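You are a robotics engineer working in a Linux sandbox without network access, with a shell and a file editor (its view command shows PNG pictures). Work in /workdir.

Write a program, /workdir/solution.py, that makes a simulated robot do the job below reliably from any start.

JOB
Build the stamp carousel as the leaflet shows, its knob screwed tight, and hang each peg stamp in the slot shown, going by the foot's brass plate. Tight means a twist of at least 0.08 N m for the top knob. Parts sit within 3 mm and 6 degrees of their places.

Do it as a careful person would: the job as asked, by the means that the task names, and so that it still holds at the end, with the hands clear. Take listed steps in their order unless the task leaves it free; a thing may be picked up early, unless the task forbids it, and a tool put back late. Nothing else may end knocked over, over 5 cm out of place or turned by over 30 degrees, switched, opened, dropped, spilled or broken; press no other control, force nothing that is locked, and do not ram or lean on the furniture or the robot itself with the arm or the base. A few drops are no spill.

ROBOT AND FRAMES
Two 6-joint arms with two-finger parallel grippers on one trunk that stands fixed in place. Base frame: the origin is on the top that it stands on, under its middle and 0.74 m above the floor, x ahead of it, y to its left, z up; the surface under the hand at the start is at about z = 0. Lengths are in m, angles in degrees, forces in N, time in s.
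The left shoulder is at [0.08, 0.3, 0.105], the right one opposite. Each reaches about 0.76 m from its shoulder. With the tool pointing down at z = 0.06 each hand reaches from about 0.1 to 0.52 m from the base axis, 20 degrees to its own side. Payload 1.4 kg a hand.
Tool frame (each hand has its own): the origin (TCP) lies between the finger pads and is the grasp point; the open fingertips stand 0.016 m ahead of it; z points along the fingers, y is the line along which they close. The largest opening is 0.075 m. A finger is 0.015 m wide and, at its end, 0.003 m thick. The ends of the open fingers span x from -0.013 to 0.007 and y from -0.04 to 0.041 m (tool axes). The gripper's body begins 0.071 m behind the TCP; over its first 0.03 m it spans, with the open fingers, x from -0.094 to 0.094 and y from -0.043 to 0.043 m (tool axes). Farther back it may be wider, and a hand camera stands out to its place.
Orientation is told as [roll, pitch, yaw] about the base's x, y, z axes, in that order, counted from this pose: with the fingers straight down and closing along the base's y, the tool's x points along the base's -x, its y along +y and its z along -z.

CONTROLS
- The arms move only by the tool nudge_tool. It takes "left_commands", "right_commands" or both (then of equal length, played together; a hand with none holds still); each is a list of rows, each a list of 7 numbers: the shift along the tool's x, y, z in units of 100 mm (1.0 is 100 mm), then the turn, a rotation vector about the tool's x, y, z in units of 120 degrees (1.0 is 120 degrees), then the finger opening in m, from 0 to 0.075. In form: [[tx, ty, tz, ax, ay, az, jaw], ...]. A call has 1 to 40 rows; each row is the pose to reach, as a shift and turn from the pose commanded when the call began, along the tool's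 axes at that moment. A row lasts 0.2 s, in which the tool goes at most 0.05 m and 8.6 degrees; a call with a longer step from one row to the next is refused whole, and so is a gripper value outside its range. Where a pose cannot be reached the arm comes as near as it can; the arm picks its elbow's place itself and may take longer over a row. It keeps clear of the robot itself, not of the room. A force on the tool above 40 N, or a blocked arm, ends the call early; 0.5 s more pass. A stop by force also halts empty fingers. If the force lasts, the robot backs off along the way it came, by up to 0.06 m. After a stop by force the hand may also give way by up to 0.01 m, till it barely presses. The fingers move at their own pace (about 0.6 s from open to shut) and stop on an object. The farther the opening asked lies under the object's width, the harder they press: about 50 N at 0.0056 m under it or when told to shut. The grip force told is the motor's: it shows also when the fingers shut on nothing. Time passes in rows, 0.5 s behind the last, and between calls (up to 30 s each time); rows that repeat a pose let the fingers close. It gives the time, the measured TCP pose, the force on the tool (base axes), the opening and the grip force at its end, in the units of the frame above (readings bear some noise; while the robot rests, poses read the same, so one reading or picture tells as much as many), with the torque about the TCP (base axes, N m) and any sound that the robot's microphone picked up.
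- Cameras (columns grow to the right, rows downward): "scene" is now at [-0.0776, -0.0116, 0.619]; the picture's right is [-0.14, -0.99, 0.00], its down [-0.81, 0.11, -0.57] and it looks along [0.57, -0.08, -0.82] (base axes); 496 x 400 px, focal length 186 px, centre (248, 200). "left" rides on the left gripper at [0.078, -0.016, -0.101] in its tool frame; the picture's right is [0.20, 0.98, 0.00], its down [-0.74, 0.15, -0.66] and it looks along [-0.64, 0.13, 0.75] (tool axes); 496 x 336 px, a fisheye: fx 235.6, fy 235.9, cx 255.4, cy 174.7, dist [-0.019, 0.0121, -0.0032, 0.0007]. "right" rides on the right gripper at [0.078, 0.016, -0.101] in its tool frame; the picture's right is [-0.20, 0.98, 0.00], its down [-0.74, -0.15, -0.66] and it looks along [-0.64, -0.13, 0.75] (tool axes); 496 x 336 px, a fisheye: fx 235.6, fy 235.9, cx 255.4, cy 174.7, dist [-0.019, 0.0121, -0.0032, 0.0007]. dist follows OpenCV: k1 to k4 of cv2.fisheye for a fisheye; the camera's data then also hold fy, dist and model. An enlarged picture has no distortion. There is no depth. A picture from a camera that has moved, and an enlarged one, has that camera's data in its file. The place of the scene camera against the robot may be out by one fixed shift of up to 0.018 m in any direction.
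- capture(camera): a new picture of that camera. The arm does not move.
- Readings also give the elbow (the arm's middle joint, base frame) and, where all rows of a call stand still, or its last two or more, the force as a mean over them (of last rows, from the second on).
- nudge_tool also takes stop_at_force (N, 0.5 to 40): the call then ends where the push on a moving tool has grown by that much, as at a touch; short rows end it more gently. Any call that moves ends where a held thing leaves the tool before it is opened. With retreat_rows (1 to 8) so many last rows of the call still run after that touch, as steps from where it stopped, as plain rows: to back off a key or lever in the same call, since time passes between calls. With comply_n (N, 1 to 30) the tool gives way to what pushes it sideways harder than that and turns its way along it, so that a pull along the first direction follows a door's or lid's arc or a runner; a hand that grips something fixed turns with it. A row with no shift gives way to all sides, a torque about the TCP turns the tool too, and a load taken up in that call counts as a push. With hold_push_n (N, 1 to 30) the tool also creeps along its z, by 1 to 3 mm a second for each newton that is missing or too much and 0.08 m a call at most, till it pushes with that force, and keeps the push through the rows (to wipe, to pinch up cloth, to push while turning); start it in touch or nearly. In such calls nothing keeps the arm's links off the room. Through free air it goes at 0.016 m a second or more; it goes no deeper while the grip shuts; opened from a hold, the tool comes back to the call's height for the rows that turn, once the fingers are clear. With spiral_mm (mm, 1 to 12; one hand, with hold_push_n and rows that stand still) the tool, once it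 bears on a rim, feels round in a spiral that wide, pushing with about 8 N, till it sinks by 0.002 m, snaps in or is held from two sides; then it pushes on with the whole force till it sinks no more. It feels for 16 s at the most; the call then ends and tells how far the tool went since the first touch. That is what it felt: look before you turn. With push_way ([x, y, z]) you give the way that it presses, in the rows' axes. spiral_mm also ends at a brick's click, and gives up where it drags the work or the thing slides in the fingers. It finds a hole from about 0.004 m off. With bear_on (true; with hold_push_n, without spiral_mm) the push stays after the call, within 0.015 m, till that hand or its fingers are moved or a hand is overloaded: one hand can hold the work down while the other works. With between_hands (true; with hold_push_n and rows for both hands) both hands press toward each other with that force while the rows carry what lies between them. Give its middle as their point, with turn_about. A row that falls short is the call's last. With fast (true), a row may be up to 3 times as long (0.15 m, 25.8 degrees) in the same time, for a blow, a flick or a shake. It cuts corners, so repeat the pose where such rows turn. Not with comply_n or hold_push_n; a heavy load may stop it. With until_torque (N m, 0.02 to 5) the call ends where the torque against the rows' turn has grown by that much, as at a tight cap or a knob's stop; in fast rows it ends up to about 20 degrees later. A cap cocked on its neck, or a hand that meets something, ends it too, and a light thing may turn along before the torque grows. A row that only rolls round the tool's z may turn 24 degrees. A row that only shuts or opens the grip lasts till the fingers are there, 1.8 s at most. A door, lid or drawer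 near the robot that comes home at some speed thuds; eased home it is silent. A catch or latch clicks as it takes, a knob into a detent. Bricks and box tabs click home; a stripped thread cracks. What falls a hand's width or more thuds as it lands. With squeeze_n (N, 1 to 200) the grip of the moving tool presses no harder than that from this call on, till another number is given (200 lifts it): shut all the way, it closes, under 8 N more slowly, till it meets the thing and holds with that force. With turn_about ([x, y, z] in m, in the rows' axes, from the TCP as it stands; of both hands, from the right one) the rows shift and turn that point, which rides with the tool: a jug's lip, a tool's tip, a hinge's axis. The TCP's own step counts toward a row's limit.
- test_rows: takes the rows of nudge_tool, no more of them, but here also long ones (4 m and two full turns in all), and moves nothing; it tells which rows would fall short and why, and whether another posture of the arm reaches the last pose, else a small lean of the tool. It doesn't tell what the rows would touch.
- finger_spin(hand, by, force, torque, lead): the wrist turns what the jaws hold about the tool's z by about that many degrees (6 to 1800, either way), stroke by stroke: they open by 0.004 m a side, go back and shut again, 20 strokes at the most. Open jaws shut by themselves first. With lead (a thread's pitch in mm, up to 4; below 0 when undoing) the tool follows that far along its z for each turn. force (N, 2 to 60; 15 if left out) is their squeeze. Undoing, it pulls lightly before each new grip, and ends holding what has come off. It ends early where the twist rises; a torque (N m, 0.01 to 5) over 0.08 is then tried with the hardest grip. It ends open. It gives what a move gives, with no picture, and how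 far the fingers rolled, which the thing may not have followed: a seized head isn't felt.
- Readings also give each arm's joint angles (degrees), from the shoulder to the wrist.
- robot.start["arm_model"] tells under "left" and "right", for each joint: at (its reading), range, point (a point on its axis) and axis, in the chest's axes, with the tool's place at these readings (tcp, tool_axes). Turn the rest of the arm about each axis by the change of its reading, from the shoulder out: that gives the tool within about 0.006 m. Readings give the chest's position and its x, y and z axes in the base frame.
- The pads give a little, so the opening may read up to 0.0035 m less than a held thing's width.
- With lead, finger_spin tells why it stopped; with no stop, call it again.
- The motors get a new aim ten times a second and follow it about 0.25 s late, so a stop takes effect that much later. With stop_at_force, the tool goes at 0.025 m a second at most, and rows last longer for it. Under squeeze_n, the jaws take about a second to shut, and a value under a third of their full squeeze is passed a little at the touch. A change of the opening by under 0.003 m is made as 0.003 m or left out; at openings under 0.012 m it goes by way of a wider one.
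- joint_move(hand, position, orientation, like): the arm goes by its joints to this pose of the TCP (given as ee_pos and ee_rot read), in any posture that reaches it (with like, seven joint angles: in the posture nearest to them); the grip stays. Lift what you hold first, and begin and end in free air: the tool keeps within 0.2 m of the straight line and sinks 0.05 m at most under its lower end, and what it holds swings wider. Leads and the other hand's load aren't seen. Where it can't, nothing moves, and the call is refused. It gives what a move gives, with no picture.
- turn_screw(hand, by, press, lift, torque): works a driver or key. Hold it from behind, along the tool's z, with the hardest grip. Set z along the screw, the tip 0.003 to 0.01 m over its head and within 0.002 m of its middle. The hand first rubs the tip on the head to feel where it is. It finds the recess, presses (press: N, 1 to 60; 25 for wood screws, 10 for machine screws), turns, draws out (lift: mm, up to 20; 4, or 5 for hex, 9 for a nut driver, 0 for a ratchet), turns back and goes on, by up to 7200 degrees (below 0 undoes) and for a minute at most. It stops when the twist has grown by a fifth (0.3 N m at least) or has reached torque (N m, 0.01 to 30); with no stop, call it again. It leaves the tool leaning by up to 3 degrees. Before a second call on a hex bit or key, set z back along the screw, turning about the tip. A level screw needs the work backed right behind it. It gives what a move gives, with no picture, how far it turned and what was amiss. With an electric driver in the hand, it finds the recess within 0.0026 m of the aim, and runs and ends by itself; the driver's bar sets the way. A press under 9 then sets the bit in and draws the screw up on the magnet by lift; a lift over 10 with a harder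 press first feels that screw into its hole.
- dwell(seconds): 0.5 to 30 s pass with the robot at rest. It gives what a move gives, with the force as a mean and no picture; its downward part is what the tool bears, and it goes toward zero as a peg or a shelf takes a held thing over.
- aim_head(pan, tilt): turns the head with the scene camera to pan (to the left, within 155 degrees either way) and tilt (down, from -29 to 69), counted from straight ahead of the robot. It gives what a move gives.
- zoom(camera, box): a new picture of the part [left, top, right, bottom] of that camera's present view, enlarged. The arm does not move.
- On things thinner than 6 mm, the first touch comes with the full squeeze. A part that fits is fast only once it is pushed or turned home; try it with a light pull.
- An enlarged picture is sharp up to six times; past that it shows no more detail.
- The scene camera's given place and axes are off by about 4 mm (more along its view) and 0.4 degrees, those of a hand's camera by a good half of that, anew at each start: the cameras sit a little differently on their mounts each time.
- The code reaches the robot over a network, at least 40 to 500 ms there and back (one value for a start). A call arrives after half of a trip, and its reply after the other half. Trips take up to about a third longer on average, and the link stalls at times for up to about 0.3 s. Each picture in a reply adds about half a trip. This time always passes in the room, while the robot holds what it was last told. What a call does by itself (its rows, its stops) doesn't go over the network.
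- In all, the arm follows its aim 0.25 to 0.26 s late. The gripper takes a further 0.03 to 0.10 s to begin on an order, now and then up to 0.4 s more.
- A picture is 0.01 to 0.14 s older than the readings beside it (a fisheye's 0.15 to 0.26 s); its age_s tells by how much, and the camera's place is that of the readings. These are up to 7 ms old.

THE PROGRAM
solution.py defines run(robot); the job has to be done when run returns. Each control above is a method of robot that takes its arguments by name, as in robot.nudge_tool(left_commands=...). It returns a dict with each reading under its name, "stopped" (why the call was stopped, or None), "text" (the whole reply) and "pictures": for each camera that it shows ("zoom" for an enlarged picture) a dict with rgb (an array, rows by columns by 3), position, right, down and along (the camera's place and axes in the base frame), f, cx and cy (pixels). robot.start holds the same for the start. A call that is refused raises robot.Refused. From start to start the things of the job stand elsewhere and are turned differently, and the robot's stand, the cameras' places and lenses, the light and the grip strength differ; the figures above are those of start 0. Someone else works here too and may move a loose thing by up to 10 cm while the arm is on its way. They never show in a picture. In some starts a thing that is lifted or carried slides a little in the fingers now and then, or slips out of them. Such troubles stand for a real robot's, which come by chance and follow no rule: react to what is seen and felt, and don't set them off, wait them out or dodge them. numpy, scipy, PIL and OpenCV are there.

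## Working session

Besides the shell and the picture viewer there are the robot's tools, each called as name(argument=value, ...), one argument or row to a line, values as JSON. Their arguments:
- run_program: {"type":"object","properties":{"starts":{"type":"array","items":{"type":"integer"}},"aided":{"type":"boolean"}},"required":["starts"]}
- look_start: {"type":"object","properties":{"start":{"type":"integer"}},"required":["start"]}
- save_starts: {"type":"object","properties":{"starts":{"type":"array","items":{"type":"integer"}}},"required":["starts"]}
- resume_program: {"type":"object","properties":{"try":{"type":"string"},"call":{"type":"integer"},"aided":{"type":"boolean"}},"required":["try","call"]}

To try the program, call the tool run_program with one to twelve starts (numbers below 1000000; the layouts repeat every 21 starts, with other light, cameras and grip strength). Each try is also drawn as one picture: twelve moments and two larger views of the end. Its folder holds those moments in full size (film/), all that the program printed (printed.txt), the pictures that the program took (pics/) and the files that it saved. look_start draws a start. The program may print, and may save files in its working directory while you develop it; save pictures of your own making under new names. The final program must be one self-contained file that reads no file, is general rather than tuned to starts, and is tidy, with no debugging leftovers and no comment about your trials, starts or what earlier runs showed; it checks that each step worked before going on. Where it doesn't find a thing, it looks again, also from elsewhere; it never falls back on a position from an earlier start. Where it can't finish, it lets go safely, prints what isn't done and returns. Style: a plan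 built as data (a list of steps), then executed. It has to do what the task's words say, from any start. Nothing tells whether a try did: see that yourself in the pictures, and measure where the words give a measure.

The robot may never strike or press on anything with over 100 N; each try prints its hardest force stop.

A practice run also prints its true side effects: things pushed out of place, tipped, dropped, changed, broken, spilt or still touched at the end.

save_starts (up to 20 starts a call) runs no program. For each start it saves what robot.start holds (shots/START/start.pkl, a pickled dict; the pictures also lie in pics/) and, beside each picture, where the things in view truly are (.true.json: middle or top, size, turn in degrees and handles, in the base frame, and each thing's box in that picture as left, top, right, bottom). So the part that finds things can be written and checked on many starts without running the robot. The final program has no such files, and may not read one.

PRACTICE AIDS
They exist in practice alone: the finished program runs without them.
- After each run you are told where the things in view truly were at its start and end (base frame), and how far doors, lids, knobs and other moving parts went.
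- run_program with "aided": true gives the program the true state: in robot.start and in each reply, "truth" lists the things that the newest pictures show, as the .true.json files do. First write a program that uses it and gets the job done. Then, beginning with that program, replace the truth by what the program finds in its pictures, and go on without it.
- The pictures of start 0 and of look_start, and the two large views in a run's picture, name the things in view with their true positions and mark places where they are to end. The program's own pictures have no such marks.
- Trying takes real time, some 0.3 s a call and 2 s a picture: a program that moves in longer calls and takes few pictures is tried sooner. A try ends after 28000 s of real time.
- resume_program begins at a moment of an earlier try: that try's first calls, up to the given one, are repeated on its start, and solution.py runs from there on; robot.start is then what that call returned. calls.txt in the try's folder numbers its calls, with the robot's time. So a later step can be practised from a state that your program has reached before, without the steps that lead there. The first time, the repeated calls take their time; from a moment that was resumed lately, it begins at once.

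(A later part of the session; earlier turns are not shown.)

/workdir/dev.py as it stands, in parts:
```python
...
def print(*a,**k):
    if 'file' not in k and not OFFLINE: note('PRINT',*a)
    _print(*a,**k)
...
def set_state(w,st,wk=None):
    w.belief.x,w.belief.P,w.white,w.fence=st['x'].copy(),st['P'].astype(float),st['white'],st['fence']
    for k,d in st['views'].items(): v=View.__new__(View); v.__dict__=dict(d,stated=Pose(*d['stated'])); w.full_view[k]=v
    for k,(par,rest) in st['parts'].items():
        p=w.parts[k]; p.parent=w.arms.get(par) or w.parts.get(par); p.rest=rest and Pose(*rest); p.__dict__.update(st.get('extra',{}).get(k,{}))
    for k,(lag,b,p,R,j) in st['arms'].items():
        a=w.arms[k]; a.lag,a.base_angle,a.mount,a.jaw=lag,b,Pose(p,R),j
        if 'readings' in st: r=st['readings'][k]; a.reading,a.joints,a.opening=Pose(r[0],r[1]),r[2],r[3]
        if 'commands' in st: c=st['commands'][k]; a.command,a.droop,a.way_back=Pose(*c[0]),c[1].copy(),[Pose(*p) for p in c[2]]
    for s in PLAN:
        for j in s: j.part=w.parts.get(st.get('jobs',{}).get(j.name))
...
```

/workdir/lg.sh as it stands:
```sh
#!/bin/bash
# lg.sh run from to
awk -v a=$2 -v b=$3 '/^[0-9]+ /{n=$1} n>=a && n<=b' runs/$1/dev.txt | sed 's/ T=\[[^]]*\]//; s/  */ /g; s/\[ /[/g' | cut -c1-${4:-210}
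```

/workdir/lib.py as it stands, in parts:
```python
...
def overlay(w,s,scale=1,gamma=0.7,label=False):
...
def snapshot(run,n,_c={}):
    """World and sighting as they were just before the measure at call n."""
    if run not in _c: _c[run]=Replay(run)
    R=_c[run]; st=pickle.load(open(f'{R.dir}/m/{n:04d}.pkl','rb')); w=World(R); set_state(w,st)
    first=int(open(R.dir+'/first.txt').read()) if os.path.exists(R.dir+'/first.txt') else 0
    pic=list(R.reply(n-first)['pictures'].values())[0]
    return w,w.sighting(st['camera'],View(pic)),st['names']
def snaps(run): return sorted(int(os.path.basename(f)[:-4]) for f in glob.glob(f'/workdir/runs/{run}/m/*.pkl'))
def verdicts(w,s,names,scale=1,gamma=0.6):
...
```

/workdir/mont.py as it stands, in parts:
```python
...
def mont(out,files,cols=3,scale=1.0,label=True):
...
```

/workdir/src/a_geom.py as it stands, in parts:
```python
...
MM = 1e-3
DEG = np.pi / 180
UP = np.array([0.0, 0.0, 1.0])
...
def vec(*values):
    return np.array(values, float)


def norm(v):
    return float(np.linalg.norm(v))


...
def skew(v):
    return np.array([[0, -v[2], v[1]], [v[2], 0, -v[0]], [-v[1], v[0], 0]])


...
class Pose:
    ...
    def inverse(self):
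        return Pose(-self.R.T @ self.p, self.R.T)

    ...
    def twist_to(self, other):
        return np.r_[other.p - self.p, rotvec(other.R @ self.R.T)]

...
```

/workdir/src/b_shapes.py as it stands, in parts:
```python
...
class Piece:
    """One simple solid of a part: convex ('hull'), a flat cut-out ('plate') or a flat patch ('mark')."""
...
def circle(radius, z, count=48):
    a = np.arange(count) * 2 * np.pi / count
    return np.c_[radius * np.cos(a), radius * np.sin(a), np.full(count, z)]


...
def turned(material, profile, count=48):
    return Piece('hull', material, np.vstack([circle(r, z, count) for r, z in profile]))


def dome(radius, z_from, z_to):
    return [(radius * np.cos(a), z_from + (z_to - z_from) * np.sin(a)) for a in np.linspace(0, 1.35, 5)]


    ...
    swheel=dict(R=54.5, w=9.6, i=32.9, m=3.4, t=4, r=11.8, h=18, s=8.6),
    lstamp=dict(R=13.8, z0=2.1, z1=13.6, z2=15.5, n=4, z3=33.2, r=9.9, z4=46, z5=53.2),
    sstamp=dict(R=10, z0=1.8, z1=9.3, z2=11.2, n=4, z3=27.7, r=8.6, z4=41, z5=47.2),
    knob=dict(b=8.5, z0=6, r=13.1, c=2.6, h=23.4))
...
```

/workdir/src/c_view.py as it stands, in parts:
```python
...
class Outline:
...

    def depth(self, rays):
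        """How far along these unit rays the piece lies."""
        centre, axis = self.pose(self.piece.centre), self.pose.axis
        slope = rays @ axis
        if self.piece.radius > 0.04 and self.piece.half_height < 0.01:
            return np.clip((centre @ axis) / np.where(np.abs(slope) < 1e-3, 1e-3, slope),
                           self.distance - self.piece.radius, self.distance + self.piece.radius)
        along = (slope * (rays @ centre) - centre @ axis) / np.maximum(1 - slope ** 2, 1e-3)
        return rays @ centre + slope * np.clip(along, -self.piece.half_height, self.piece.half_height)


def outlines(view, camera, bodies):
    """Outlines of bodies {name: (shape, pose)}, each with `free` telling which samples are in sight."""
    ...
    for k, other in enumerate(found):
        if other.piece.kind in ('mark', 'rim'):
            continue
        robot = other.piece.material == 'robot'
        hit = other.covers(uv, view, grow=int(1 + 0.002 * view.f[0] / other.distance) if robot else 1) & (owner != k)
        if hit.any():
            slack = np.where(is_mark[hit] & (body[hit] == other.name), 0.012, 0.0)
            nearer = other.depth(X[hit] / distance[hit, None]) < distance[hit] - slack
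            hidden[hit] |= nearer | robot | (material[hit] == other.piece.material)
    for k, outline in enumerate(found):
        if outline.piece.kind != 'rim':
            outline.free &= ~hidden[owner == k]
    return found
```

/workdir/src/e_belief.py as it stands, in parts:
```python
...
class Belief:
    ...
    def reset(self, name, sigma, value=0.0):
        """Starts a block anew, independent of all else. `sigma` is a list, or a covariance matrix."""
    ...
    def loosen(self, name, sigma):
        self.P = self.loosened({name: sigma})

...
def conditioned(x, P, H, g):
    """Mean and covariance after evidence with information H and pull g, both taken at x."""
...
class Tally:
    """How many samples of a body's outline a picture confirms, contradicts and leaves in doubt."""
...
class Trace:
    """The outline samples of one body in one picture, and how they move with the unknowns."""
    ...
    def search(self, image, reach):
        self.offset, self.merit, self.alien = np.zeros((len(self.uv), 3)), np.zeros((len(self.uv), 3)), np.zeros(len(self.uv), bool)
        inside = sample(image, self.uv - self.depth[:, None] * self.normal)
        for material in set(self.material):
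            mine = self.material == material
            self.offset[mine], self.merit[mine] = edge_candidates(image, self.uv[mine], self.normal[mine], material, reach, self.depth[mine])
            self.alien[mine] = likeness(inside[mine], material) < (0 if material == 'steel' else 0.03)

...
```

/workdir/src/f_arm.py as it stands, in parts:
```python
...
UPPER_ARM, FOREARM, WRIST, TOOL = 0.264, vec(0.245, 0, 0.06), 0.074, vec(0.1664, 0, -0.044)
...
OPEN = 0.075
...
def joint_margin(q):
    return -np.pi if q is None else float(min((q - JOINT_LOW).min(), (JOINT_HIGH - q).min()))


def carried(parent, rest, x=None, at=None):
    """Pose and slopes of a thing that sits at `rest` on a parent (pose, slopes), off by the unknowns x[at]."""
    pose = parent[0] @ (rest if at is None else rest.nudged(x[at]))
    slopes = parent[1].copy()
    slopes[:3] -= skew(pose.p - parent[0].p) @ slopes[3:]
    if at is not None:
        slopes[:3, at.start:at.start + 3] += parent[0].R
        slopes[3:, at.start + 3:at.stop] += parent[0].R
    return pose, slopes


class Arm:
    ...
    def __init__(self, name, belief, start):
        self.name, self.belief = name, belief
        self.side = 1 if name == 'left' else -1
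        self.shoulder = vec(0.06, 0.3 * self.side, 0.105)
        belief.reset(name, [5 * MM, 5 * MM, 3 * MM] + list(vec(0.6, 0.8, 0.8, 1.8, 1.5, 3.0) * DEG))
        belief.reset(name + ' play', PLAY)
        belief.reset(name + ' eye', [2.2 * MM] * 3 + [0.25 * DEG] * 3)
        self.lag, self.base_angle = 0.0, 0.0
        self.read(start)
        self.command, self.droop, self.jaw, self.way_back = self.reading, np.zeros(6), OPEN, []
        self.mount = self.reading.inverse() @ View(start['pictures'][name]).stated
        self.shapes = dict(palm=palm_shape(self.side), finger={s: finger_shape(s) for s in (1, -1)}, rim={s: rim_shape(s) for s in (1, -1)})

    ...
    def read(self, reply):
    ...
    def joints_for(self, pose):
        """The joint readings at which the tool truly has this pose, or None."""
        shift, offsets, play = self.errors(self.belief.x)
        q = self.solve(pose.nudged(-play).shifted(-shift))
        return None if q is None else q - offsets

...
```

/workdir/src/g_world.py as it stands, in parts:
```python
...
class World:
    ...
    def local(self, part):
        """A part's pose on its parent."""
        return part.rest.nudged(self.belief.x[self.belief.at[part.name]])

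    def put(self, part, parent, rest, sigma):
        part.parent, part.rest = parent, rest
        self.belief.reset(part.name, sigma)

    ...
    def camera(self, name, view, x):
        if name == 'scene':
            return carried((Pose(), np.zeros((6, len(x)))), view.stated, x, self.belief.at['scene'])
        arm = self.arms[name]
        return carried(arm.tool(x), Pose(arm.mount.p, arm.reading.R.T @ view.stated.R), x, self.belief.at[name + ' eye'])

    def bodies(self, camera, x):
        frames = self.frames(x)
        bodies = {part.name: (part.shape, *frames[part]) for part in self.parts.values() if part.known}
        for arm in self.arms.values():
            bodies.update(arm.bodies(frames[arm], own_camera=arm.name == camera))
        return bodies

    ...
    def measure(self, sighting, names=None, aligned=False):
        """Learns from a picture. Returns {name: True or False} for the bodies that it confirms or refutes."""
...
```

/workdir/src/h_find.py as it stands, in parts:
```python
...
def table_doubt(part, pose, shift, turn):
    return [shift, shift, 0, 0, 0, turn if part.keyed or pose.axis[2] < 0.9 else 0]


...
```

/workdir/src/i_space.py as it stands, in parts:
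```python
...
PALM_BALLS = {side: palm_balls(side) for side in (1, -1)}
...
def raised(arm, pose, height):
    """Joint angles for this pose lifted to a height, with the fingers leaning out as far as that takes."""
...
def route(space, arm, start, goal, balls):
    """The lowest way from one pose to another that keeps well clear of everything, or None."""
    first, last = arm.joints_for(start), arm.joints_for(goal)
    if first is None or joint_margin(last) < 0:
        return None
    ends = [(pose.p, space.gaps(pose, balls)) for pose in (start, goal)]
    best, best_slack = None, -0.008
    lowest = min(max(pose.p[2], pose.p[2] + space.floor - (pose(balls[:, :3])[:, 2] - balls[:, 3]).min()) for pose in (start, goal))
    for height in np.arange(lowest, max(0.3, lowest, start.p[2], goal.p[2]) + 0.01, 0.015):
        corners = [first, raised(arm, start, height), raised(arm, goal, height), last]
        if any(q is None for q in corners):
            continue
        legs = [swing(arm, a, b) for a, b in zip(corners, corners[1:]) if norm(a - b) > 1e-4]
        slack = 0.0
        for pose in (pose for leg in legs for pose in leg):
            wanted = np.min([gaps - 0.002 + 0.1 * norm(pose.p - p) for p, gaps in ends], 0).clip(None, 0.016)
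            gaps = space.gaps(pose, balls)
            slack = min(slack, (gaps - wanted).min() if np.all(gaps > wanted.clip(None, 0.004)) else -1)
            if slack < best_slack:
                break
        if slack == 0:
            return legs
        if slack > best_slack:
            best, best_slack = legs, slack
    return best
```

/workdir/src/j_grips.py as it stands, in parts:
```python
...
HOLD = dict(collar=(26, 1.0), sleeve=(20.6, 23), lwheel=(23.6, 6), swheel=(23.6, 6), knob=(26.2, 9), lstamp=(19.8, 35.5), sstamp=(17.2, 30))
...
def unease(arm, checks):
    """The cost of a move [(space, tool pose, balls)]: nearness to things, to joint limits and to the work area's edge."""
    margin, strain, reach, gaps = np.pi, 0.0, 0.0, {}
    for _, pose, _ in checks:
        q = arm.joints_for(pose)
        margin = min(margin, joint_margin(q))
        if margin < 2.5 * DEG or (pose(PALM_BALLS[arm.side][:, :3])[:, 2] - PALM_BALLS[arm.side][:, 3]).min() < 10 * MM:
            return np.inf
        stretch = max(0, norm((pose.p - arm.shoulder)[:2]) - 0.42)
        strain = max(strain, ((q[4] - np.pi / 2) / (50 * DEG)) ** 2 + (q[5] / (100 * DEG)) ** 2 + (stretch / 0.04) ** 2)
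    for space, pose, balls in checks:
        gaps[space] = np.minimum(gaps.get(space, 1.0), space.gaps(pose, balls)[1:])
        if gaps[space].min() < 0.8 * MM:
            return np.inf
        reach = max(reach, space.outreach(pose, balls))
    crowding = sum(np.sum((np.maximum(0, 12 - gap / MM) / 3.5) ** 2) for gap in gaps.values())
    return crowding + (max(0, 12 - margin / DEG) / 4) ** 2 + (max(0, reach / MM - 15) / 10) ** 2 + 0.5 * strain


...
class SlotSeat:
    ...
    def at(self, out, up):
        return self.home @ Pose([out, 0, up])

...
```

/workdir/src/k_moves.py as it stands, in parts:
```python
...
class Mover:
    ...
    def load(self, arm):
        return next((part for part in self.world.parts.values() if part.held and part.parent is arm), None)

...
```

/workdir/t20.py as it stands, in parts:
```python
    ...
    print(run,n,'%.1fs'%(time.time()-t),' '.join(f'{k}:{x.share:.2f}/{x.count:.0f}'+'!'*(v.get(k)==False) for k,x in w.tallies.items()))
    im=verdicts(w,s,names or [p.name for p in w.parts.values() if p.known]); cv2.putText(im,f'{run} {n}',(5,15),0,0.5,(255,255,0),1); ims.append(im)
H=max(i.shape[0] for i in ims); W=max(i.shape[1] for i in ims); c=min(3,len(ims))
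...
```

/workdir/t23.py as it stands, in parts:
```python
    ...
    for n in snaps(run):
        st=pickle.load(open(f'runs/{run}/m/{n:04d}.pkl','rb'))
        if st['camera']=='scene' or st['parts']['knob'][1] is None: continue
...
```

```bash
cd /workdir && python3 - <<'EOF'
import re
def sub(f,a,b,cnt=1):
    s=open(f).read(); assert s.count(a)>=1,(f,a); open(f,'w').write(s.replace(a,b,cnt))
# --- outlines: the spindle is hidden inside the rings
sub('src/c_view.py','''    def depth(self, rays):''','''    def encloses(self, X):
        """Which of these points lie within a round piece."""
        offset = self.pose.inverse()(X) - self.piece.centre
        return (np.abs(offset[:, 2]) < self.piece.half_height) & (np.hypot(offset[:, 0], offset[:, 1]) < self.piece.points[:, 0].max())

    def depth(self, rays):''')
sub('src/c_view.py','''            hidden[hit] |= nearer | robot | (material[hit] == other.piece.material)
''','''            within = (material[hit] == 'steel') & other.encloses(X[hit])
            hidden[hit] |= nearer | robot | within | (material[hit] == other.piece.material)
''')
# --- arm
sub('src/f_arm.py','''def carried(parent''','''def spare_reach(q):
    """How much farther the arm could stretch."""
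    return (UPPER_ARM + norm(FOREARM)) * (1 - np.cos((q[2] - np.arctan2(FOREARM[2], FOREARM[0])) / 2))


def carried(parent''')
sub('src/f_arm.py','''        self.command, self.droop, self.jaw, self.way_back = self.reading, np.zeros(6), OPEN, []
''','''        self.command, self.droop, self.jaw = self.reading, np.zeros(6), OPEN
        self.target, self.way_back, self.mishaps = None, [], []
''')
# --- route
sub('src/i_space.py','''    best, best_slack = None, -0.008
''','''    best, best_slack, tops = None, -0.008, [first, last]
''')
sub('src/i_space.py','''        corners = [first, raised(arm, start, height), raised(arm, goal, height), last]
        if any(q is None for q in corners):
            continue
''','''        tops = [top if q is None else q for top, q in zip(tops, (raised(arm, start, height), raised(arm, goal, height)))]
        corners = [first, *tops, last]
''')
# --- grips
sub('src/j_grips.py','''    margin, strain, reach, gaps = np.pi, 0.0, 0.0, {}
    for _, pose, _ in checks:
        q = arm.joints_for(pose)
        margin = min(margin, joint_margin(q))
        if margin < 2.5 * DEG or (pose(PALM_BALLS[arm.side][:, :3])[:, 2] - PALM_BALLS[arm.side][:, 3]).min() < 10 * MM:
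            return np.inf
        stretch = max(0, norm((pose.p - arm.shoulder)[:2]) - 0.42)
        strain = max(strain, ((q[4] - np.pi / 2) / (50 * DEG)) ** 2 + (q[5] / (100 * DEG)) ** 2 + (stretch / 0.04) ** 2)
''','''    margin, strain, reach, gaps, palm = np.pi, 0.0, 0.0, {}, PALM_BALLS[arm.side]
    for _, pose, _ in checks:
        q = arm.joints_for(pose)
        margin = min(margin, joint_margin(q))
        if margin < 2.5 * DEG or spare_reach(q) < 12 * MM or (pose(palm[:, :3])[:, 2] - palm[:, 3]).min() < 10 * MM:
            return np.inf
        stretch = max(0, 0.06 - spare_reach(q))
        strain = max(strain, ((q[4] - np.pi / 2) / (50 * DEG)) ** 2 + (q[5] / (100 * DEG)) ** 2 + (stretch / 0.015) ** 2)
''')
sub('src/j_grips.py','''    return crowding + (max(0, 12 - margin / DEG) / 4) ** 2 + (max(0, reach / MM - 15) / 10) ** 2 + 0.5 * strain
''','''    repeats = sum(5 * np.exp(-(norm(twist[3:]) / (25 * DEG)) ** 2 - (norm(twist[:2]) / 0.05) ** 2) for twist in map(pose.twist_to, arm.mishaps))
    return crowding + repeats + (max(0, 12 - margin / DEG) / 4) ** 2 + (max(0, reach / MM - 15) / 10) ** 2 + 0.5 * strain
''')
sub('src/j_grips.py','nearness to things, to joint limits and to the work area\'s edge.','nearness to things, limits, and poses that went wrong.')
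EOF
grep -n "def \|^class " src/j_grips.py | head -50; sed -n 1,200p runs/015_start3/dev.txt | grep -n "red" | head -5; ./lg.sh 015_start3 229 252 260
```

```text
9:class Grip:
12:    def __init__(self, arm, part, on_part):
18:    def tool(self, pose, spin):
23:def grip_from_above(arm, part, tilt):
28:def unease(arm, checks):
48:class Pick:
51:    def __init__(self, cost, grip, spin, way_out):
55:def way_out(world, part, space):
64:def choose_pick(world, part, seat, arms):
85:def choose_turn(seat, grip):
92:class SpindleSeat:
96:    def __init__(self, world, part, height):
100:    def lowest(self, grip):
104:    def blockers(self):
107:    def price(self, grip):
110:    def cost(self, grip, spin):
115:class SlotSeat:
119:    def __init__(self, world, part, wheel, number):
129:    def at(self, out, up):
132:    def blockers(self):
137:    def price(self, grip):
140:    def cost(self, grip, spin):
147:class TableSeat:
151:    def __init__(self, space, place):
154:    def price(self, grip):
157:    def cost(self, grip, spin):
162:def spare_seats(world, part, count=6):
3:find scene foot:0.86 lwheel:1.00 swheel:0.98 red:0.98 orange:1.00 yellow:1.00 green:1.00 teal:0.98 blue:1.00 purple:1.00 pink:1.00 brown:1.00 black:1.00 white:0.98 grey:1.00 collar1:1.00 collar2:1.00 sleeve1:1.00 sleeve2:1.00 knob:1.00
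229 move left 18 t=405.8 at=[220. 360.4 248.6] miss=[-0.5 -0.7 1. -0.1 0.1 0.2] w=28.6 F=[-0.7, -0.3, 0.4] 
230 move right 23 t=411.3 at=[159.9 106.1 94. ] miss=[1.7 0.5 -1.1 -0.2 0.1 -0.1] w=35.0 F=[-0.7, -0.1, -0.5] 
231 see right full n=208 low= dtool=[0.9 -2.1 -3.6 -0.7 -0.1 0.2]
232 move right 6 t=413.9 at=[160.9 105.7 71.4] miss=[1.6 0.9 -1.7 -0. 0.2 -0.1] w=35.0 F=[0.1, 0.0, 0.4] 
233 see right zoom n=128 low= dtool=[0.6 -0. -1.6 0.1 -0.2 0. ]
234 move right 4 t=416.1 at=[161.1 106.1 53.2] miss=[0.2 0.7 0.5 -0.1 -0.1 0.1] w=35.0 F=[-1.1, -0.7, 0.1] 
235 move right 3 t=418.4 at=[161. 106.7 52.9] miss=[0.1 -0.1 0.8 0. -0.1 0.1] w=18.9 F=[0.0, -0.3, -0.3] 
236 move right 6 t=420.4 at=[160.5 106.3 92.1] miss=[0.2 0.6 1.8 0.1 -0. -0.1] w=18.9 F=[0.0, -0.3, -0.6] 
237 move right 12 t=423.7 at=[238.2 -0.4 122.8] miss=[-0.1 -0.7 1.1 0. -0.3 -0.3] w=18.9 F=[-0.6, 0.4, 0.8] 
238 see right full n=203 low=foot:0.63/24 dtool=[0.2 -0.1 -1. -0.1 -0.1 -0.2] held red 1.00/18 off=[-0.5 0.9 -0.2 -0.7 2.6 0.4] onfoot=[94. 36. 69.2] lean=[-4.2 -1.1] sd=0.9
239 see right zoom n=277 low=purple:0.46/12 dtool=[0.1 0. -0.3 0. -0. 0. ] held red 0.85/55 off=[-2.1 0.9 4.4 -1.8 5.1 0.9] onfoot=[90.7 35.6 65.1] lean=[-6.9 -0.9] sd=0.4
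240 move right 10 t=428.0 at=[244.4 0.2 92.3] miss=[-0. 0.8 -0.5 0.2 0.2 0.4] w=18.9 F=[-0.9, -1.2, 0.0] 
241 see right zoom n=250 low=red:0.64/75 dtool=[-0.3 0.3 -0.8 -0. -0. 0.2] held red 0.64/75 off=[-2.5 0.9 5.2 -1.8 5.4 0.9] onfoot=[78.7 34.4 35.4] lean=[-1.5 -1.1] sd=0.4
242 move right 3 t=430.1 at=[243.6 1.5 92.1] miss=[-0.8 -0.1 -0.1 0.1 0. 0. ] w=18.9 F=[1.1, 0.1, 1.0] 
243 move right 5 t=431.9 at=[251.9 5.5 91.8] miss=[1.2 -0.2 0. 0. -0.1 -0.1] w=18.9 F=[-0.5, -1.0, -0.8] 
244 move right 5 t=433.7 at=[261. 7.9 90.3] miss=[0.6 0.7 -0.9 -0.1 -0.1 0. ] w=18.9 F=[-1.3, -0.6, 1.0] 
245 see right zoom n=266 low= dtool=[0.9 -0.5 -0.3 -0.1 -0.1 -0.1] held red 0.79/62 off=[-2.5 0.8 6.3 -1.8 6.2 1.1] onfoot=[60.6 26.6 33. ] lean=[-2.3 -1. ] sd=0.4
246 move right 3 t=435.9 at=[260.3 8.2 87.5] miss=[-0. -0.2 1. -0.1 -0.1 0. ] w=18.9 F=[1.7, 1.0, 0.9] 
247 move right 3 t=437.3 at=[259.8 8.8 85.2] miss=[0.5 -0.8 0.6 -0.2 -0. 0. ] w=18.9 F=[0.0, 0.7, 1.2] 
248 move right 3 t=438.9 at=[259.8 9.2 85.3] miss=[-0.6 -0.3 0.3 -0.1 -0. 0. ] w=28.8 F=[-1.2, -0.3, -0.5] 
249 move right 7 t=441.1 at=[260.6 10.2 125. ] miss=[-1.1 -0.9 0.6 0. 0. -0. ] w=28.8 F=[-1.0, -0.7, -1.3] 
250 see right zoom n=246 low=red:0.60/72 dtool=[0.5 -0.5 -0.6 -0.1 -0.1 -0. ]
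DONE the large red stamp off [-1.7 -0.2 0.3] [0.3 9. -0. ] wheel [0. 0.1 0.3] calls 22 real 31 cpu 3
CHECKPOINT 251 the large red stamp
===== pink left tilt 22 spin 0 cost 7.7 at [422.3 276.6 0. ] out [0. 0. 0.]
252 move right 18 t=448.2 at=[218.7 -359. 250.4] miss=[0.5 -0.5 0.7 0.4 0.2 0.1] w=28.8 F=[-0.2, 0.7, 0.3] 
```

```bash
cd /workdir && cat > t26.py <<'EOF'
# t26.py out run:n ... -> before / after pairs (crop round the held or named part)
exec(open('lib.py').read())
ims=[]
for a in sys.argv[2:]:
    run,n=a.split(':'); n=int(n)
    w,s,names=snapshot(run,n); names=names or [p.name for p in w.parts.values() if p.known]
    a=overlay(w,s); v=w.measure(s,names); b=verdicts(w,s,names); cv2.putText(a,f'{run} {n}',(5,15),0,0.5,(255,255,0),1); ims.append(np.vstack([a,b]))
    print(run,n,[(p.name,round(w.tallies[p.name].share,2),w.belief.x[w.belief.at[p.name]]*U) for p in w.parts.values() if p.held and p.name in w.tallies])
cv2.imwrite(sys.argv[1],np.hstack(ims))
EOF
sed -i "s/        if 'commands' in st:/        a.mishaps=[]\n        if 'commands' in st:/" dev.py; python3 t26.py v.png 015_start3:233 015_start3:239 015_start3:241
```

```text
015_start3 233 []
015_start3 239 [('red', np.float64(0.85), array([-2.05,  0.9 ,  4.43, -1.79,  5.12,  0.95]))]
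015_start3 241 [('red', np.float64(0.64), array([-2.49,  0.85,  5.23, -1.84,  5.44,  0.91]))]
```

View /workdir/v.png

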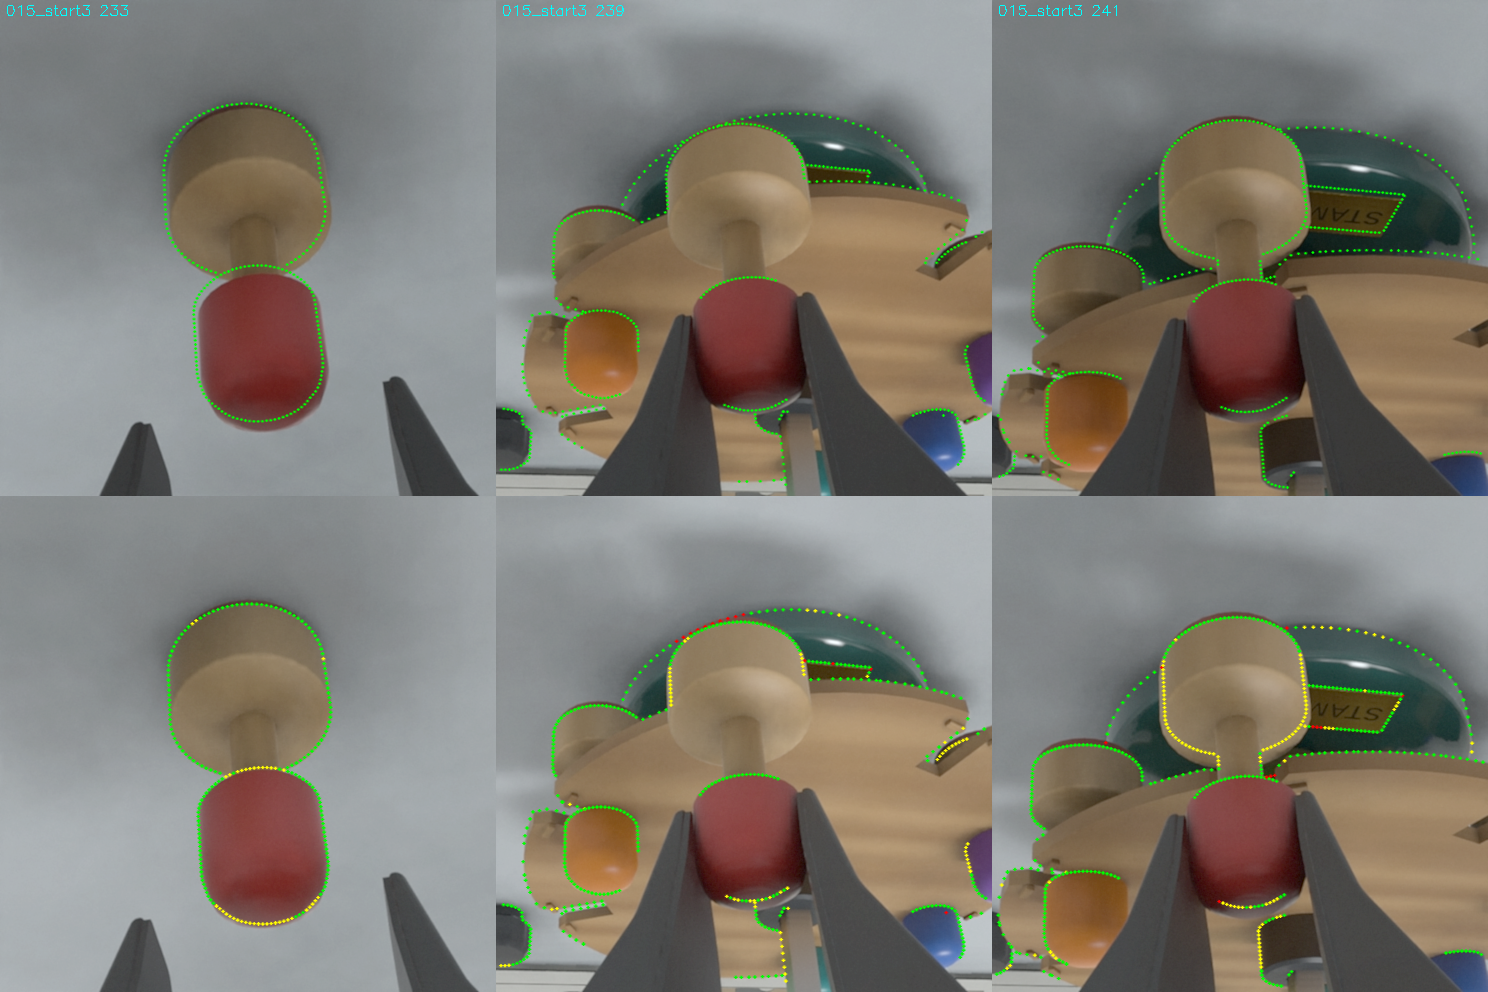

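```bash
cd /workdir && cat > t27.py <<'EOF'
# residuals of loose parts in close-ups, by kind / piece / height
exec(open('lib.py').read())
from collections import defaultdict
res=defaultdict(list)
for run in sys.argv[1:]:
    for n in snaps(run):
        st=pickle.load(open(f'runs/{run}/m/{n:04d}.pkl','rb'))
        if st['camera']=='scene' or any(v[0] in('left','right') for v in st['parts'].values()): continue
        w,s,names=snapshot(run,n)
        if s.view.dist is not None: continue
        w.measure(s); x=w.belief.x; cam,cs=w.camera(s.camera,s.view,x); B=w.bodies(s.camera,x); seen=outlines(s.view,cam,{k:b[:2] for k,b in B.items()})
        for o in seen:
            if o.name not in w.parts or o.free.sum()<8 or o.distance>0.2 or w.tallies.get(o.name,Tally()).share<0.5: continue
            p=w.parts[o.name]; t=Trace(s.view,o.name,[o],cam,cs,*B[o.name][1:]); t.search(s.image,6)
            L=o.pose.inverse()(o.X[o.free]); eye=o.pose.inverse().p; sc=s.view.f[0]/o.distance*1e-3
            for l,off,m in zip(L,t.offset[:,0],t.merit[:,0]):
                if m>0.15: res[p.kind,p.shape.index(o.piece),'loose' if p.loose else 'mount',int(round(l[2]*1e3/3))*3].append(off/sc)
keys=sorted({k[:3] for k in res})
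for k in keys:
    print(k,' '.join('%d:%+.2f(%.2f)'%(kk[3],np.median(v),np.subtract(*np.percentile(v,[84,16]))/2) for kk,v in sorted(res.items()) if kk[:3]==k and len(v)>25))
EOF
time python3 t27.py 015_start0 015_start2 015_start3 017_start0
```

```text
('collar', 0, 'loose') 0:+0.07(0.06) 3:-0.08(0.28) 6:-0.07(0.09) 9:+0.00(0.07)
('collar', 0, 'mount') 
('collar', 1, 'loose') 9:+0.03(0.46)
('collar', 1, 'mount') 9:-0.13(0.39)
('foot', 0, 'loose') 9:-0.04(0.09)
('foot', 2, 'loose') 120:+0.04(0.24) 123:+0.00(0.22) 126:+0.11(0.20) 129:+0.07(0.30) 132:-0.05(0.56) 135:-0.10(0.25)
('foot', 3, 'loose') 138:+0.02(0.29) 141:+0.02(0.31) 144:-0.12(0.34) 147:-0.09(0.20)
('knob', 0, 'loose') 0:+0.06(0.09)
('knob', 1, 'loose') 9:+0.04(0.21) 24:+0.07(0.06)
('lstamp', 0, 'loose') 3:+0.00(0.10) 6:+0.08(0.10) 9:+0.05(0.09) 12:+0.07(0.09) 15:+0.06(0.08)
('lstamp', 0, 'mount') 3:+0.02(0.07) 6:+0.12(0.06) 9:+0.12(0.07)
('lstamp', 1, 'loose') 
('lstamp', 2, 'loose') 33:-0.05(0.12) 36:-0.00(0.07) 39:+0.01(0.08) 42:+0.02(0.07) 45:+0.03(0.09) 48:+0.03(0.23) 51:+0.30(0.19)
('lstamp', 2, 'mount') 33:+0.09(0.12) 36:-0.00(0.11) 39:+0.01(0.10) 42:+0.02(0.09) 45:+0.03(0.10) 48:-0.01(0.23) 51:+0.25(0.16)
('lwheel', 0, 'loose') 0:-0.04(0.38) 3:+0.03(0.08)
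('lwheel', 0, 'mount') 0:-0.00(0.16) 3:-0.09(0.14)
('lwheel', 1, 'loose') 3:+0.05(0.07) 15:+0.11(0.09) 18:-0.12(0.12)
('lwheel', 1, 'mount') 3:+0.17(0.03) 18:+0.02(0.12)
('lwheel', 2, 'loose') 18:+0.01(0.13)
('lwheel', 2, 'mount') 18:-0.04(0.08)
('sleeve', 0, 'loose') 0:+0.04(0.23) 3:-0.05(0.07) 6:-0.02(0.08) 9:+0.02(0.09) 12:+0.05(0.08) 15:+0.07(0.11) 18:+0.10(0.08) 21:+0.10(0.10) 24:+0.11(0.09) 27:+0.12(0.11) 30:+0.13(0.13) 33:+0.12(0.13) 36:-0.01(0.08)
('sleeve', 1, 'loose') 36:-0.01(0.44)
('sstamp', 0, 'loose') 3:+0.01(0.06) 6:+0.00(0.07) 9:+0.03(0.07)
('sstamp', 1, 'loose') 18:+0.00(0.03) 21:+0.01(0.02)
('sstamp', 2, 'loose') 27:-0.01(0.10) 30:-0.05(0.13) 33:-0.10(0.07) 36:-0.10(0.07) 39:-0.09(0.07) 42:-0.25(0.17) 45:+0.02(0.13)
('sstamp', 2, 'mount') 27:+0.01(0.11) 30:-0.06(0.25) 33:-0.14(0.07) 36:-0.16(0.09) 39:-0.13(0.08) 42:-0.35(0.18) 45:-0.02(0.15)
('swheel', 0, 'loose') 0:+0.03(0.13) 3:+0.17(0.08)
('swheel', 0, 'mount') 0:-0.00(0.07) 3:+0.01(0.10)
('swheel', 1, 'loose') 3:+0.01(0.07) 18:-0.17(0.07)
('swheel', 1, 'mount') 3:-0.09(0.09) 15:-0.04(0.08) 18:-0.23(0.14)
('swheel', 2, 'loose') 18:-0.02(0.08)
('swheel', 2, 'mount') 18:-0.09(0.16)
real	0m22.446s
user	0m21.924s
sys	0m0.334s
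```

```bash
cd /workdir && sed -i 's/np.linspace(0, 1.35, 5)/np.linspace(0, 1.45, 7)/; s/r=9.9, z4=46, z5=53.2/r=9.95, z4=45, z5=53.8/; s/r=8.6, z4=41, z5=47.2/r=8.5, z4=39.5, z5=47.4/; s/R=13.8, z0=2.1/R=13.88, z0=2.1/' src/b_shapes.py && python3 t27.py 015_start0 015_start2 015_start3 017_start0 | grep stamp
```

```text
('lstamp', 0, 'loose') 3:-0.03(0.09) 6:+0.01(0.08) 9:-0.01(0.07) 12:+0.00(0.07) 15:+0.00(0.07)
('lstamp', 0, 'mount') 3:-0.00(0.05) 6:+0.04(0.05)
('lstamp', 1, 'loose') 
('lstamp', 2, 'loose') 33:-0.09(0.12) 36:-0.03(0.06) 39:-0.02(0.07) 42:-0.01(0.07) 45:+0.04(0.12) 48:+0.15(0.18) 51:+0.22(0.24)
('lstamp', 2, 'mount') 33:+0.07(0.11) 36:-0.02(0.11) 39:-0.02(0.09) 42:-0.01(0.08) 45:+0.05(0.10) 48:+0.06(0.18) 51:+0.19(0.22)
('sstamp', 0, 'loose') 3:-0.02(0.06) 6:-0.05(0.06) 9:-0.04(0.07)
('sstamp', 1, 'loose') 18:-0.01(0.04) 21:-0.00(0.03)
('sstamp', 2, 'loose') 27:+0.13(0.12) 30:-0.01(0.16) 33:-0.04(0.06) 36:-0.03(0.05) 39:+0.00(0.06) 42:-0.00(0.14) 45:+0.03(0.19)
('sstamp', 2, 'mount') 27:+0.12(0.15) 30:-0.01(0.18) 33:-0.06(0.07) 36:-0.09(0.08) 39:-0.03(0.08) 42:-0.04(0.14) 45:+0.18(0.21)
```

```bash
cd /workdir && sed -i 's/r=9.95, z4=45, z5=53.8/r=9.93, z4=45.6, z5=54/; s/z3=27.7, r=8.5, z4=39.5, z5=47.4/z3=27.55, r=8.47, z4=39.5, z5=47.5/' src/b_shapes.py && cat > ed.py <<'EOF'
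def sub(f,a,b,cnt=1):
    f=f if '/' in f or f.endswith('.py') else __import__('glob').glob(f'/workdir/src/{f}_*.py')[0]
    s=open(f).read(); assert s.count(a)>=1,(f,a); open(f,'w').write(s.replace(a,b,cnt))
EOF
python3 - <<'EOF'
from ed import sub
sub('b','''or a flat patch ('mark')."""

    def __init__(self, kind, material, points, thickness=0.0, facing=1):
        self.kind, self.material, self.facing = kind, material, facing
''','''or a flat patch ('mark').

    Above its `crown` a piece is a glossy dome, whose outline is hard to see.
    """

    def __init__(self, kind, material, points, thickness=0.0, facing=1, crown=np.inf):
        self.kind, self.material, self.facing, self.crown = kind, material, facing, crown * MM
''')
sub('b','''def turned(material, profile, count=48):
    return Piece('hull', material, np.vstack([circle(r, z, count) for r, z in profile]))''','''def turned(material, profile, count=48, crown=np.inf):
    return Piece('hull', material, np.vstack([circle(r, z, count) for r, z in profile]), crown=crown)''')
sub('b',"dome(d['r'], d['z4'], d['z5']))]","dome(d['r'], d['z4'], d['z5']), crown=d['z4'] + 2)]")
sub('c','''        self.spacing = total[-1] / count
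''','''        self.spacing = total[-1] / count
        self.glossy = (self.X - self.pose.p) @ self.pose.axis > self.piece.crown
''')
sub('e','''class Belief:''','''def covariance(sigma):
    """A list of standard deviations as a covariance matrix; a matrix stays as it is."""
    sigma = np.asarray(sigma, float)
    return sigma if sigma.ndim == 2 else np.diag(sigma ** 2)


class Belief:''')
sub('e',''' independent of all else. `sigma` is a list, or a covariance matrix."""
        sigma = np.asarray(sigma, float)
''',''' independent of all else."""
''')
sub('e','self.P[at, at] = sigma if sigma.ndim == 2 else np.diag(sigma ** 2)','self.P[at, at] = covariance(sigma)')
sub('e','+= np.diag(np.asarray(sigma, float) ** 2)','+= covariance(sigma)')
sub('e','''
    def observe(self, slopes, miss, sigma):
        """Takes in that slopes @ (true - mean) = miss, within sigma."""
        weight = 1 / np.asarray(sigma, float) ** 2
        self.x, self.P = conditioned(self.x, self.P, slopes.T @ (weight[:, None] * slopes), slopes.T @ (weight * miss))
''','')
sub('e','''        self.uv, self.normal, X = (np.vstack([getattr(o, key)[o.free] for o in pieces]) for key in ('uv', 'normal', 'X'))
''','''        self.uv, self.normal, X, self.glossy = (np.concatenate([getattr(o, key)[o.free] for o in pieces]) for key in ('uv', 'normal', 'X', 'glossy'))
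''')
sub('e','''        lens = np.stack(''','''        swell = np.maximum(0.25, SWELL_DOUBT * scale)
        self.swellings = np.array([swell * (self.material == material) for material in set(self.material)] + [8 * swell * self.glossy]).T
        lens = np.stack(''')
sub('e',"vague = np.where(self.material == 'steel', 0.15, 0.5)","vague = np.where((self.material == 'steel') | self.glossy, 0.15, 0.5)")
sub('e','''        J = np.c_[self.J, np.ones(len(target))]
        H, g = J.T @ (weight[:, None] * J), J.T @ (weight * target)
        kept = np.linalg.inv(np.eye(7) + H * MODEL_DOUBT ** 2)
''','''        J = np.c_[self.J, self.swellings]
        H, g = J.T @ (weight[:, None] * J), J.T @ (weight * target)
        kept = np.linalg.inv(np.eye(len(H)) + H * np.r_[MODEL_DOUBT ** 2, np.ones(len(H) - 6)])
''')
sub('e','''its shift, its turn, and a swelling of its outline in pixels.
MODEL_DOUBT = vec(0.12 * MM, 0.12 * MM, 0.12 * MM, 0.2 * DEG, 0.2 * DEG, 0.2 * DEG, 0.25)
SHAPE_DOUBT = 0.16 * MM''','''its shift and turn, a swelling of its outline, and single edges.
MODEL_DOUBT = np.repeat([0.12 * MM, 0.2 * DEG], 3)
SWELL_DOUBT, SHAPE_DOUBT = 0.1 * MM, 0.16 * MM''')
sub('g','''        if self.held:
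            return [3 * MM, 0.3 * MM, 3 * MM, 2 * DEG, 7 * DEG, 2 * DEG]
        return [1 * MM, 1 * MM, 0.5 * MM, 1 * DEG, 1 * DEG, 2 * DEG * self.keyed]
''','''        if self.held:
            return self.doubt(3, 0.3, 3, 1.5, 7, 1.5)
        return self.doubt(1, 1, 0.4, 1, 1, 2 * self.keyed)

    def doubt(self, *sigma):
        """The covariance of a shift (mm) and a turn (degrees) about the point at which the part is held or hangs."""
        mix = np.diag(np.repeat([MM, DEG], 3) * sigma)
        mix[:3, 3:] = skew(self.rest.axis * self.pivot) @ mix[3:, 3:]
        return mix @ mix.T
''')
sub('g','''        self.parent, self.rest = None, None
        self.keyed''','''        self.parent, self.rest, self.pivot = None, None, 0.0
        self.keyed''')
sub('g','''    def put(self, part, parent, rest, sigma):
        part.parent, part.rest = parent, rest
        self.belief.reset(part.name, sigma)
''','''    def put(self, part, parent, rest, sigma, pivot=0.0):
        """Notes that a part rests on a parent, within this shift (mm) and turn (degrees) about its pivot."""
        part.parent, part.rest, part.pivot = parent, rest, pivot
        self.belief.reset(part.name, part.doubt(*sigma))

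    def lay(self, part, pose, shift, turn):
        """Notes that a part rests on the table."""
        self.put(part, None, pose, table_doubt(part, pose, shift, turn))

    def unsettle(self, part, *sigma):
        """Notes that a part may have moved on its parent by this shift (mm) and turn (degrees)."""
        self.belief.loosen(part.name, part.doubt(*sigma))
''')
sub('g','return table_doubt(self, self.rest, 2 * MM, 2 * DEG)','return self.doubt(*table_doubt(self, self.rest, 2, 2))')
sub('h',"world.put(part, None, pose, table_doubt(part, pose, 3 * MM, 4 * DEG))","world.lay(part, pose, 3, 4)")
sub('h',"self.world.put(part, None, pose, table_doubt(part, pose, 0.1, 20 * DEG))","self.world.lay(part, pose, 100, 20)")
sub('l',"world.put(part, None, world.pose(part), table_doubt(part, part.rest, 2.5 * MM, 1.5 * DEG))","world.lay(part, world.pose(part), 2.5, 1.5)")
EOF
cat > t28.py <<'EOF'
# replay the in-hand fits of each carried stamp with the new priors; compare with the grasp estimate
exec(open('lib.py').read())
for run in sys.argv[1:]:
    last=None
    for n in snaps(run):
        st=pickle.load(open(f'runs/{run}/m/{n:04d}.pkl','rb'))
        held=[k for k,v in st['parts'].items() if v[0] in('left','right')]
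        if not held: last=None; continue
        w,s,names=snapshot(run,n); p=w.parts[held[0]]
        if s.view.dist is not None or s.camera=='scene': continue
        old=w.belief.x[w.belief.at[p.name]].copy()
        if last!=p.name: print('\n',run[-1],p.name,end=' '); last=p.name
        w.put(p,p.parent,p.rest,(0.9,0.4,0.9,0.8,1.5,0.8),HOLD[p.kind][1]*MM+0.005); w.measure(s)
        d=p.rest.twist_to(w.local(p)); sh=w.local(p)(p.pivot*UP)-p.rest(p.pivot*UP); t=w.tallies.get(p.name,Tally())
        print('| %.2f/%2.0f %4.1f %4.1f %4.1f'%(t.share,t.count,sh[0]*1e3,sh[2]*1e3,d[4]/DEG),end=' ')
EOF
python3 t28.py 015_start0 015_start3
```

```text
 0 collar1 | 0.98/69  0.5  0.5  0.0 | 1.00/67  0.3  0.5  0.0 | 1.00/67  0.4  0.6  0.1 
 0 sleeve1 | 0.99/61 -0.3  0.1 -0.3 | 0.97/81 -0.8  0.5  0.1 | 1.00/82 -0.7  0.5  0.1 
 0 lwheel | 0.96/141 -0.3  0.1 -0.1 | 0.98/124 -0.3  0.0 -0.2 | 0.95/124 -0.2  0.1 -0.1 
 0 green | 0.93/69  0.3 -0.3 -0.0 | 0.96/55  0.2 -0.0  0.0 | 0.89/31 -0.1  0.2 -0.1 
 0 teal | 0.89/98 -0.4 -1.0  0.3 | 0.65/30 -0.5 -0.7  0.5 | 0.53/25 -0.4 -0.5  1.4 
 0 blue | 0.98/58 -0.1 -0.2  0.6 | 0.99/92 -0.0 -0.1  0.4 | 0.94/59  0.0 -0.4  0.4 
 0 red | 0.85/66 -0.3 -1.1  0.3 | 0.90/100 -0.4 -0.8  0.4 | 0.85/70 -0.3 -1.0  0.2 
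 0 orange | 0.98/90  0.6 -0.3  0.5 | 0.95/25  0.2 -0.3  0.5 | 0.92/22  0.3  0.2  2.8 
 0 yellow | 0.98/90  0.4 -0.5  0.6 | 0.86/27  0.1 -0.2  0.5 | 0.86/19  0.3 -0.0  1.4 
 0 purple | 0.86/64  0.1 -0.4  0.5 | 0.90/95  0.0 -0.0  0.6 | 0.89/65  0.1 -0.5  0.4 
 0 pink | 0.97/62  0.2 -0.3  0.2 | 0.98/89 -0.1  0.1  0.3 | 0.98/60  0.1 -0.4  0.2 
 0 sleeve2 | 1.00/62 -0.2  0.3 -0.3 | 0.99/83 -0.8  1.3  0.4 | 1.00/84 -0.8  1.3  0.4 
 0 swheel | 0.96/156  0.2 -0.6 -0.0 | 0.96/156  0.2 -0.4 -0.0 | 0.95/132  0.2 -0.7 -0.1 
 0 white | 0.59/20 -0.3 -0.3  0.5 | 0.59/19 -0.5 -0.4  1.0 | 0.61/19 -0.4 -0.4  1.0 
 0 brown | 0.93/77 -0.6 -1.0  0.2 | 0.64/29 -1.0 -0.7  0.2 | 0.10/14  0.0  0.0  0.0 | 0.22/ 9  0.0  0.0  0.0 | 0.90/73 -0.7 -1.1  0.1 | 0.60/30 -1.1 -0.7  0.2 | 0.21/10  0.0  0.0  0.0 | 0.24/ 8  0.0  0.0  0.0 
 0 black | 0.94/18 -0.5 -0.4  0.9 | 1.00/17 -0.4 -0.4  0.4 | 0.94/13 -0.3 -0.4  0.9 
 0 grey | 0.99/75 -0.3 -0.7 -0.0 | 0.86/26 -0.5 -0.3 -0.0 | 0.76/11 -0.6 -0.4  0.6 
 0 collar2 | 0.99/69  0.6 -0.0  0.1 | 0.99/66  0.4  0.3  0.4 | 0.98/65  0.4  0.2  0.3 
 3 collar1 | 0.98/67  0.1 -0.3  0.0 | 0.98/65  0.1 -0.1  0.1 | 0.99/66  0.1 -0.5  0.1 
 3 sleeve2 | 0.94/43 -0.3 -0.0 -0.3 | 0.97/71 -0.5  0.2  0.1 | 0.92/68 -0.4  0.3  0.1 
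 3 lwheel | 0.98/138 -0.1  0.8  0.0 | 0.98/111  0.1  0.4 -0.0 | 0.98/110  0.0  0.5  0.0 
 3 purple | 1.00/75  0.2 -0.2  0.0 | 0.98/46  0.3 -0.2 -0.2 | 0.94/30  0.2 -0.1  0.1 
 3 green | 0.88/100  0.9 -1.4  0.7 | 0.68/36  0.3 -0.4  0.8 | 0.67/28  0.1 -0.2  2.2 
 3 teal | 0.88/96  0.1 -1.1  0.1 | 0.68/32 -0.4 -0.5  0.2 | 0.57/24 -0.4 -0.2  0.8 
 3 orange | 0.95/90  0.5 -0.7  0.4 | 0.83/29 -0.1 -0.3  0.4 | 0.89/20  0.0 -0.2  1.6 
 3 blue | 0.95/60  0.0 -0.4  0.5 | 0.96/94 -0.1 -0.3  0.3 | 0.93/60 -0.0 -0.4  0.4 
 3 red | 0.83/63 -1.1 -1.8  0.1 | 0.89/97 -1.4 -1.4  0.4 | 0.83/72 -1.0 -1.8  0.1 
 3 pink | 0.97/64  0.0 -0.9 -0.1 | 0.97/93 -0.1 -0.3  0.2 | 0.96/60 -0.0 -0.9  0.0 
 3 yellow | 0.89/105  0.0 -0.6  0.2 | 0.70/38 -0.4 -0.4  0.3 | 0.62/27 -0.1 -0.2  1.7 
 3 sleeve1 | 0.90/48 -0.2  0.3 -0.6 | 0.98/72 -0.5  0.8  0.1 | 0.99/74 -0.6  0.9  0.2 
 3 swheel | 0.97/166 -0.4 -0.9 -0.2 | 0.97/166 -0.3 -0.9 -0.2 | 0.98/162 -0.2 -1.0 -0.2 
 3 white | 0.61/21  0.0 -0.2  1.2 | 0.61/21  0.1 -0.0  1.6 | 0.54/20 -0.0 -0.2  1.4 
 3 brown | 0.92/76  0.3 -0.4  0.3 | 0.69/29  0.1 -0.1  0.9 | 0.49/15  0.0  0.0  0.0 | 0.43/14  0.0  0.0  0.0 | 0.89/74 -0.1  0.0  0.3 | 0.69/27  0.0 -0.1  0.5 | 0.18/11  0.0  0.0  0.0 | 0.00/ 8  0.0  0.0  0.0 | 0.89/73  0.0 -0.1  0.3 | 0.74/27 -0.2 -0.2  0.3 | 0.30/13  0.0  0.0  0.0 | 0.14/10  0.0  0.0  0.0 
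 3 black | 1.00/15 -0.1 -0.3  0.5 | 0.98/12 -0.1 -0.2  1.1 | 0.85/ 8 -0.1 -0.2  0.6 
```

```bash
cd /workdir && cat > t29.py <<'EOF'
# t29.py out run part [part...] -> verdict pictures of the close-ups while that part is held (fresh prior)
exec(open('lib.py').read())
run=sys.argv[2]; ims=[]
for name in sys.argv[3:]:
    k=0
    for n in snaps(run):
        st=pickle.load(open(f'runs/{run}/m/{n:04d}.pkl','rb'))
        if st['parts'][name][0] not in('left','right') or st['camera']=='scene' or k>=3: continue
        w,s,names=snapshot(run,n); p=w.parts[name]
        if s.view.dist is not None: continue
        w.put(p,p.parent,p.rest,(0.9,0.4,0.9,0.8,1.5,0.8),HOLD[p.kind][1]*MM+0.005); w.measure(s); k+=1
        im=verdicts(w,s,[q.name for q in w.parts.values() if q.known]); cv2.putText(im,f'{name} {n}',(5,15),0,0.5,(255,255,0),1); ims.append(im)
mont(sys.argv[1],ims,3,0.9)
EOF
python3 t29.py v.png 015_start0 teal white brown
```

```text
(no output)
```

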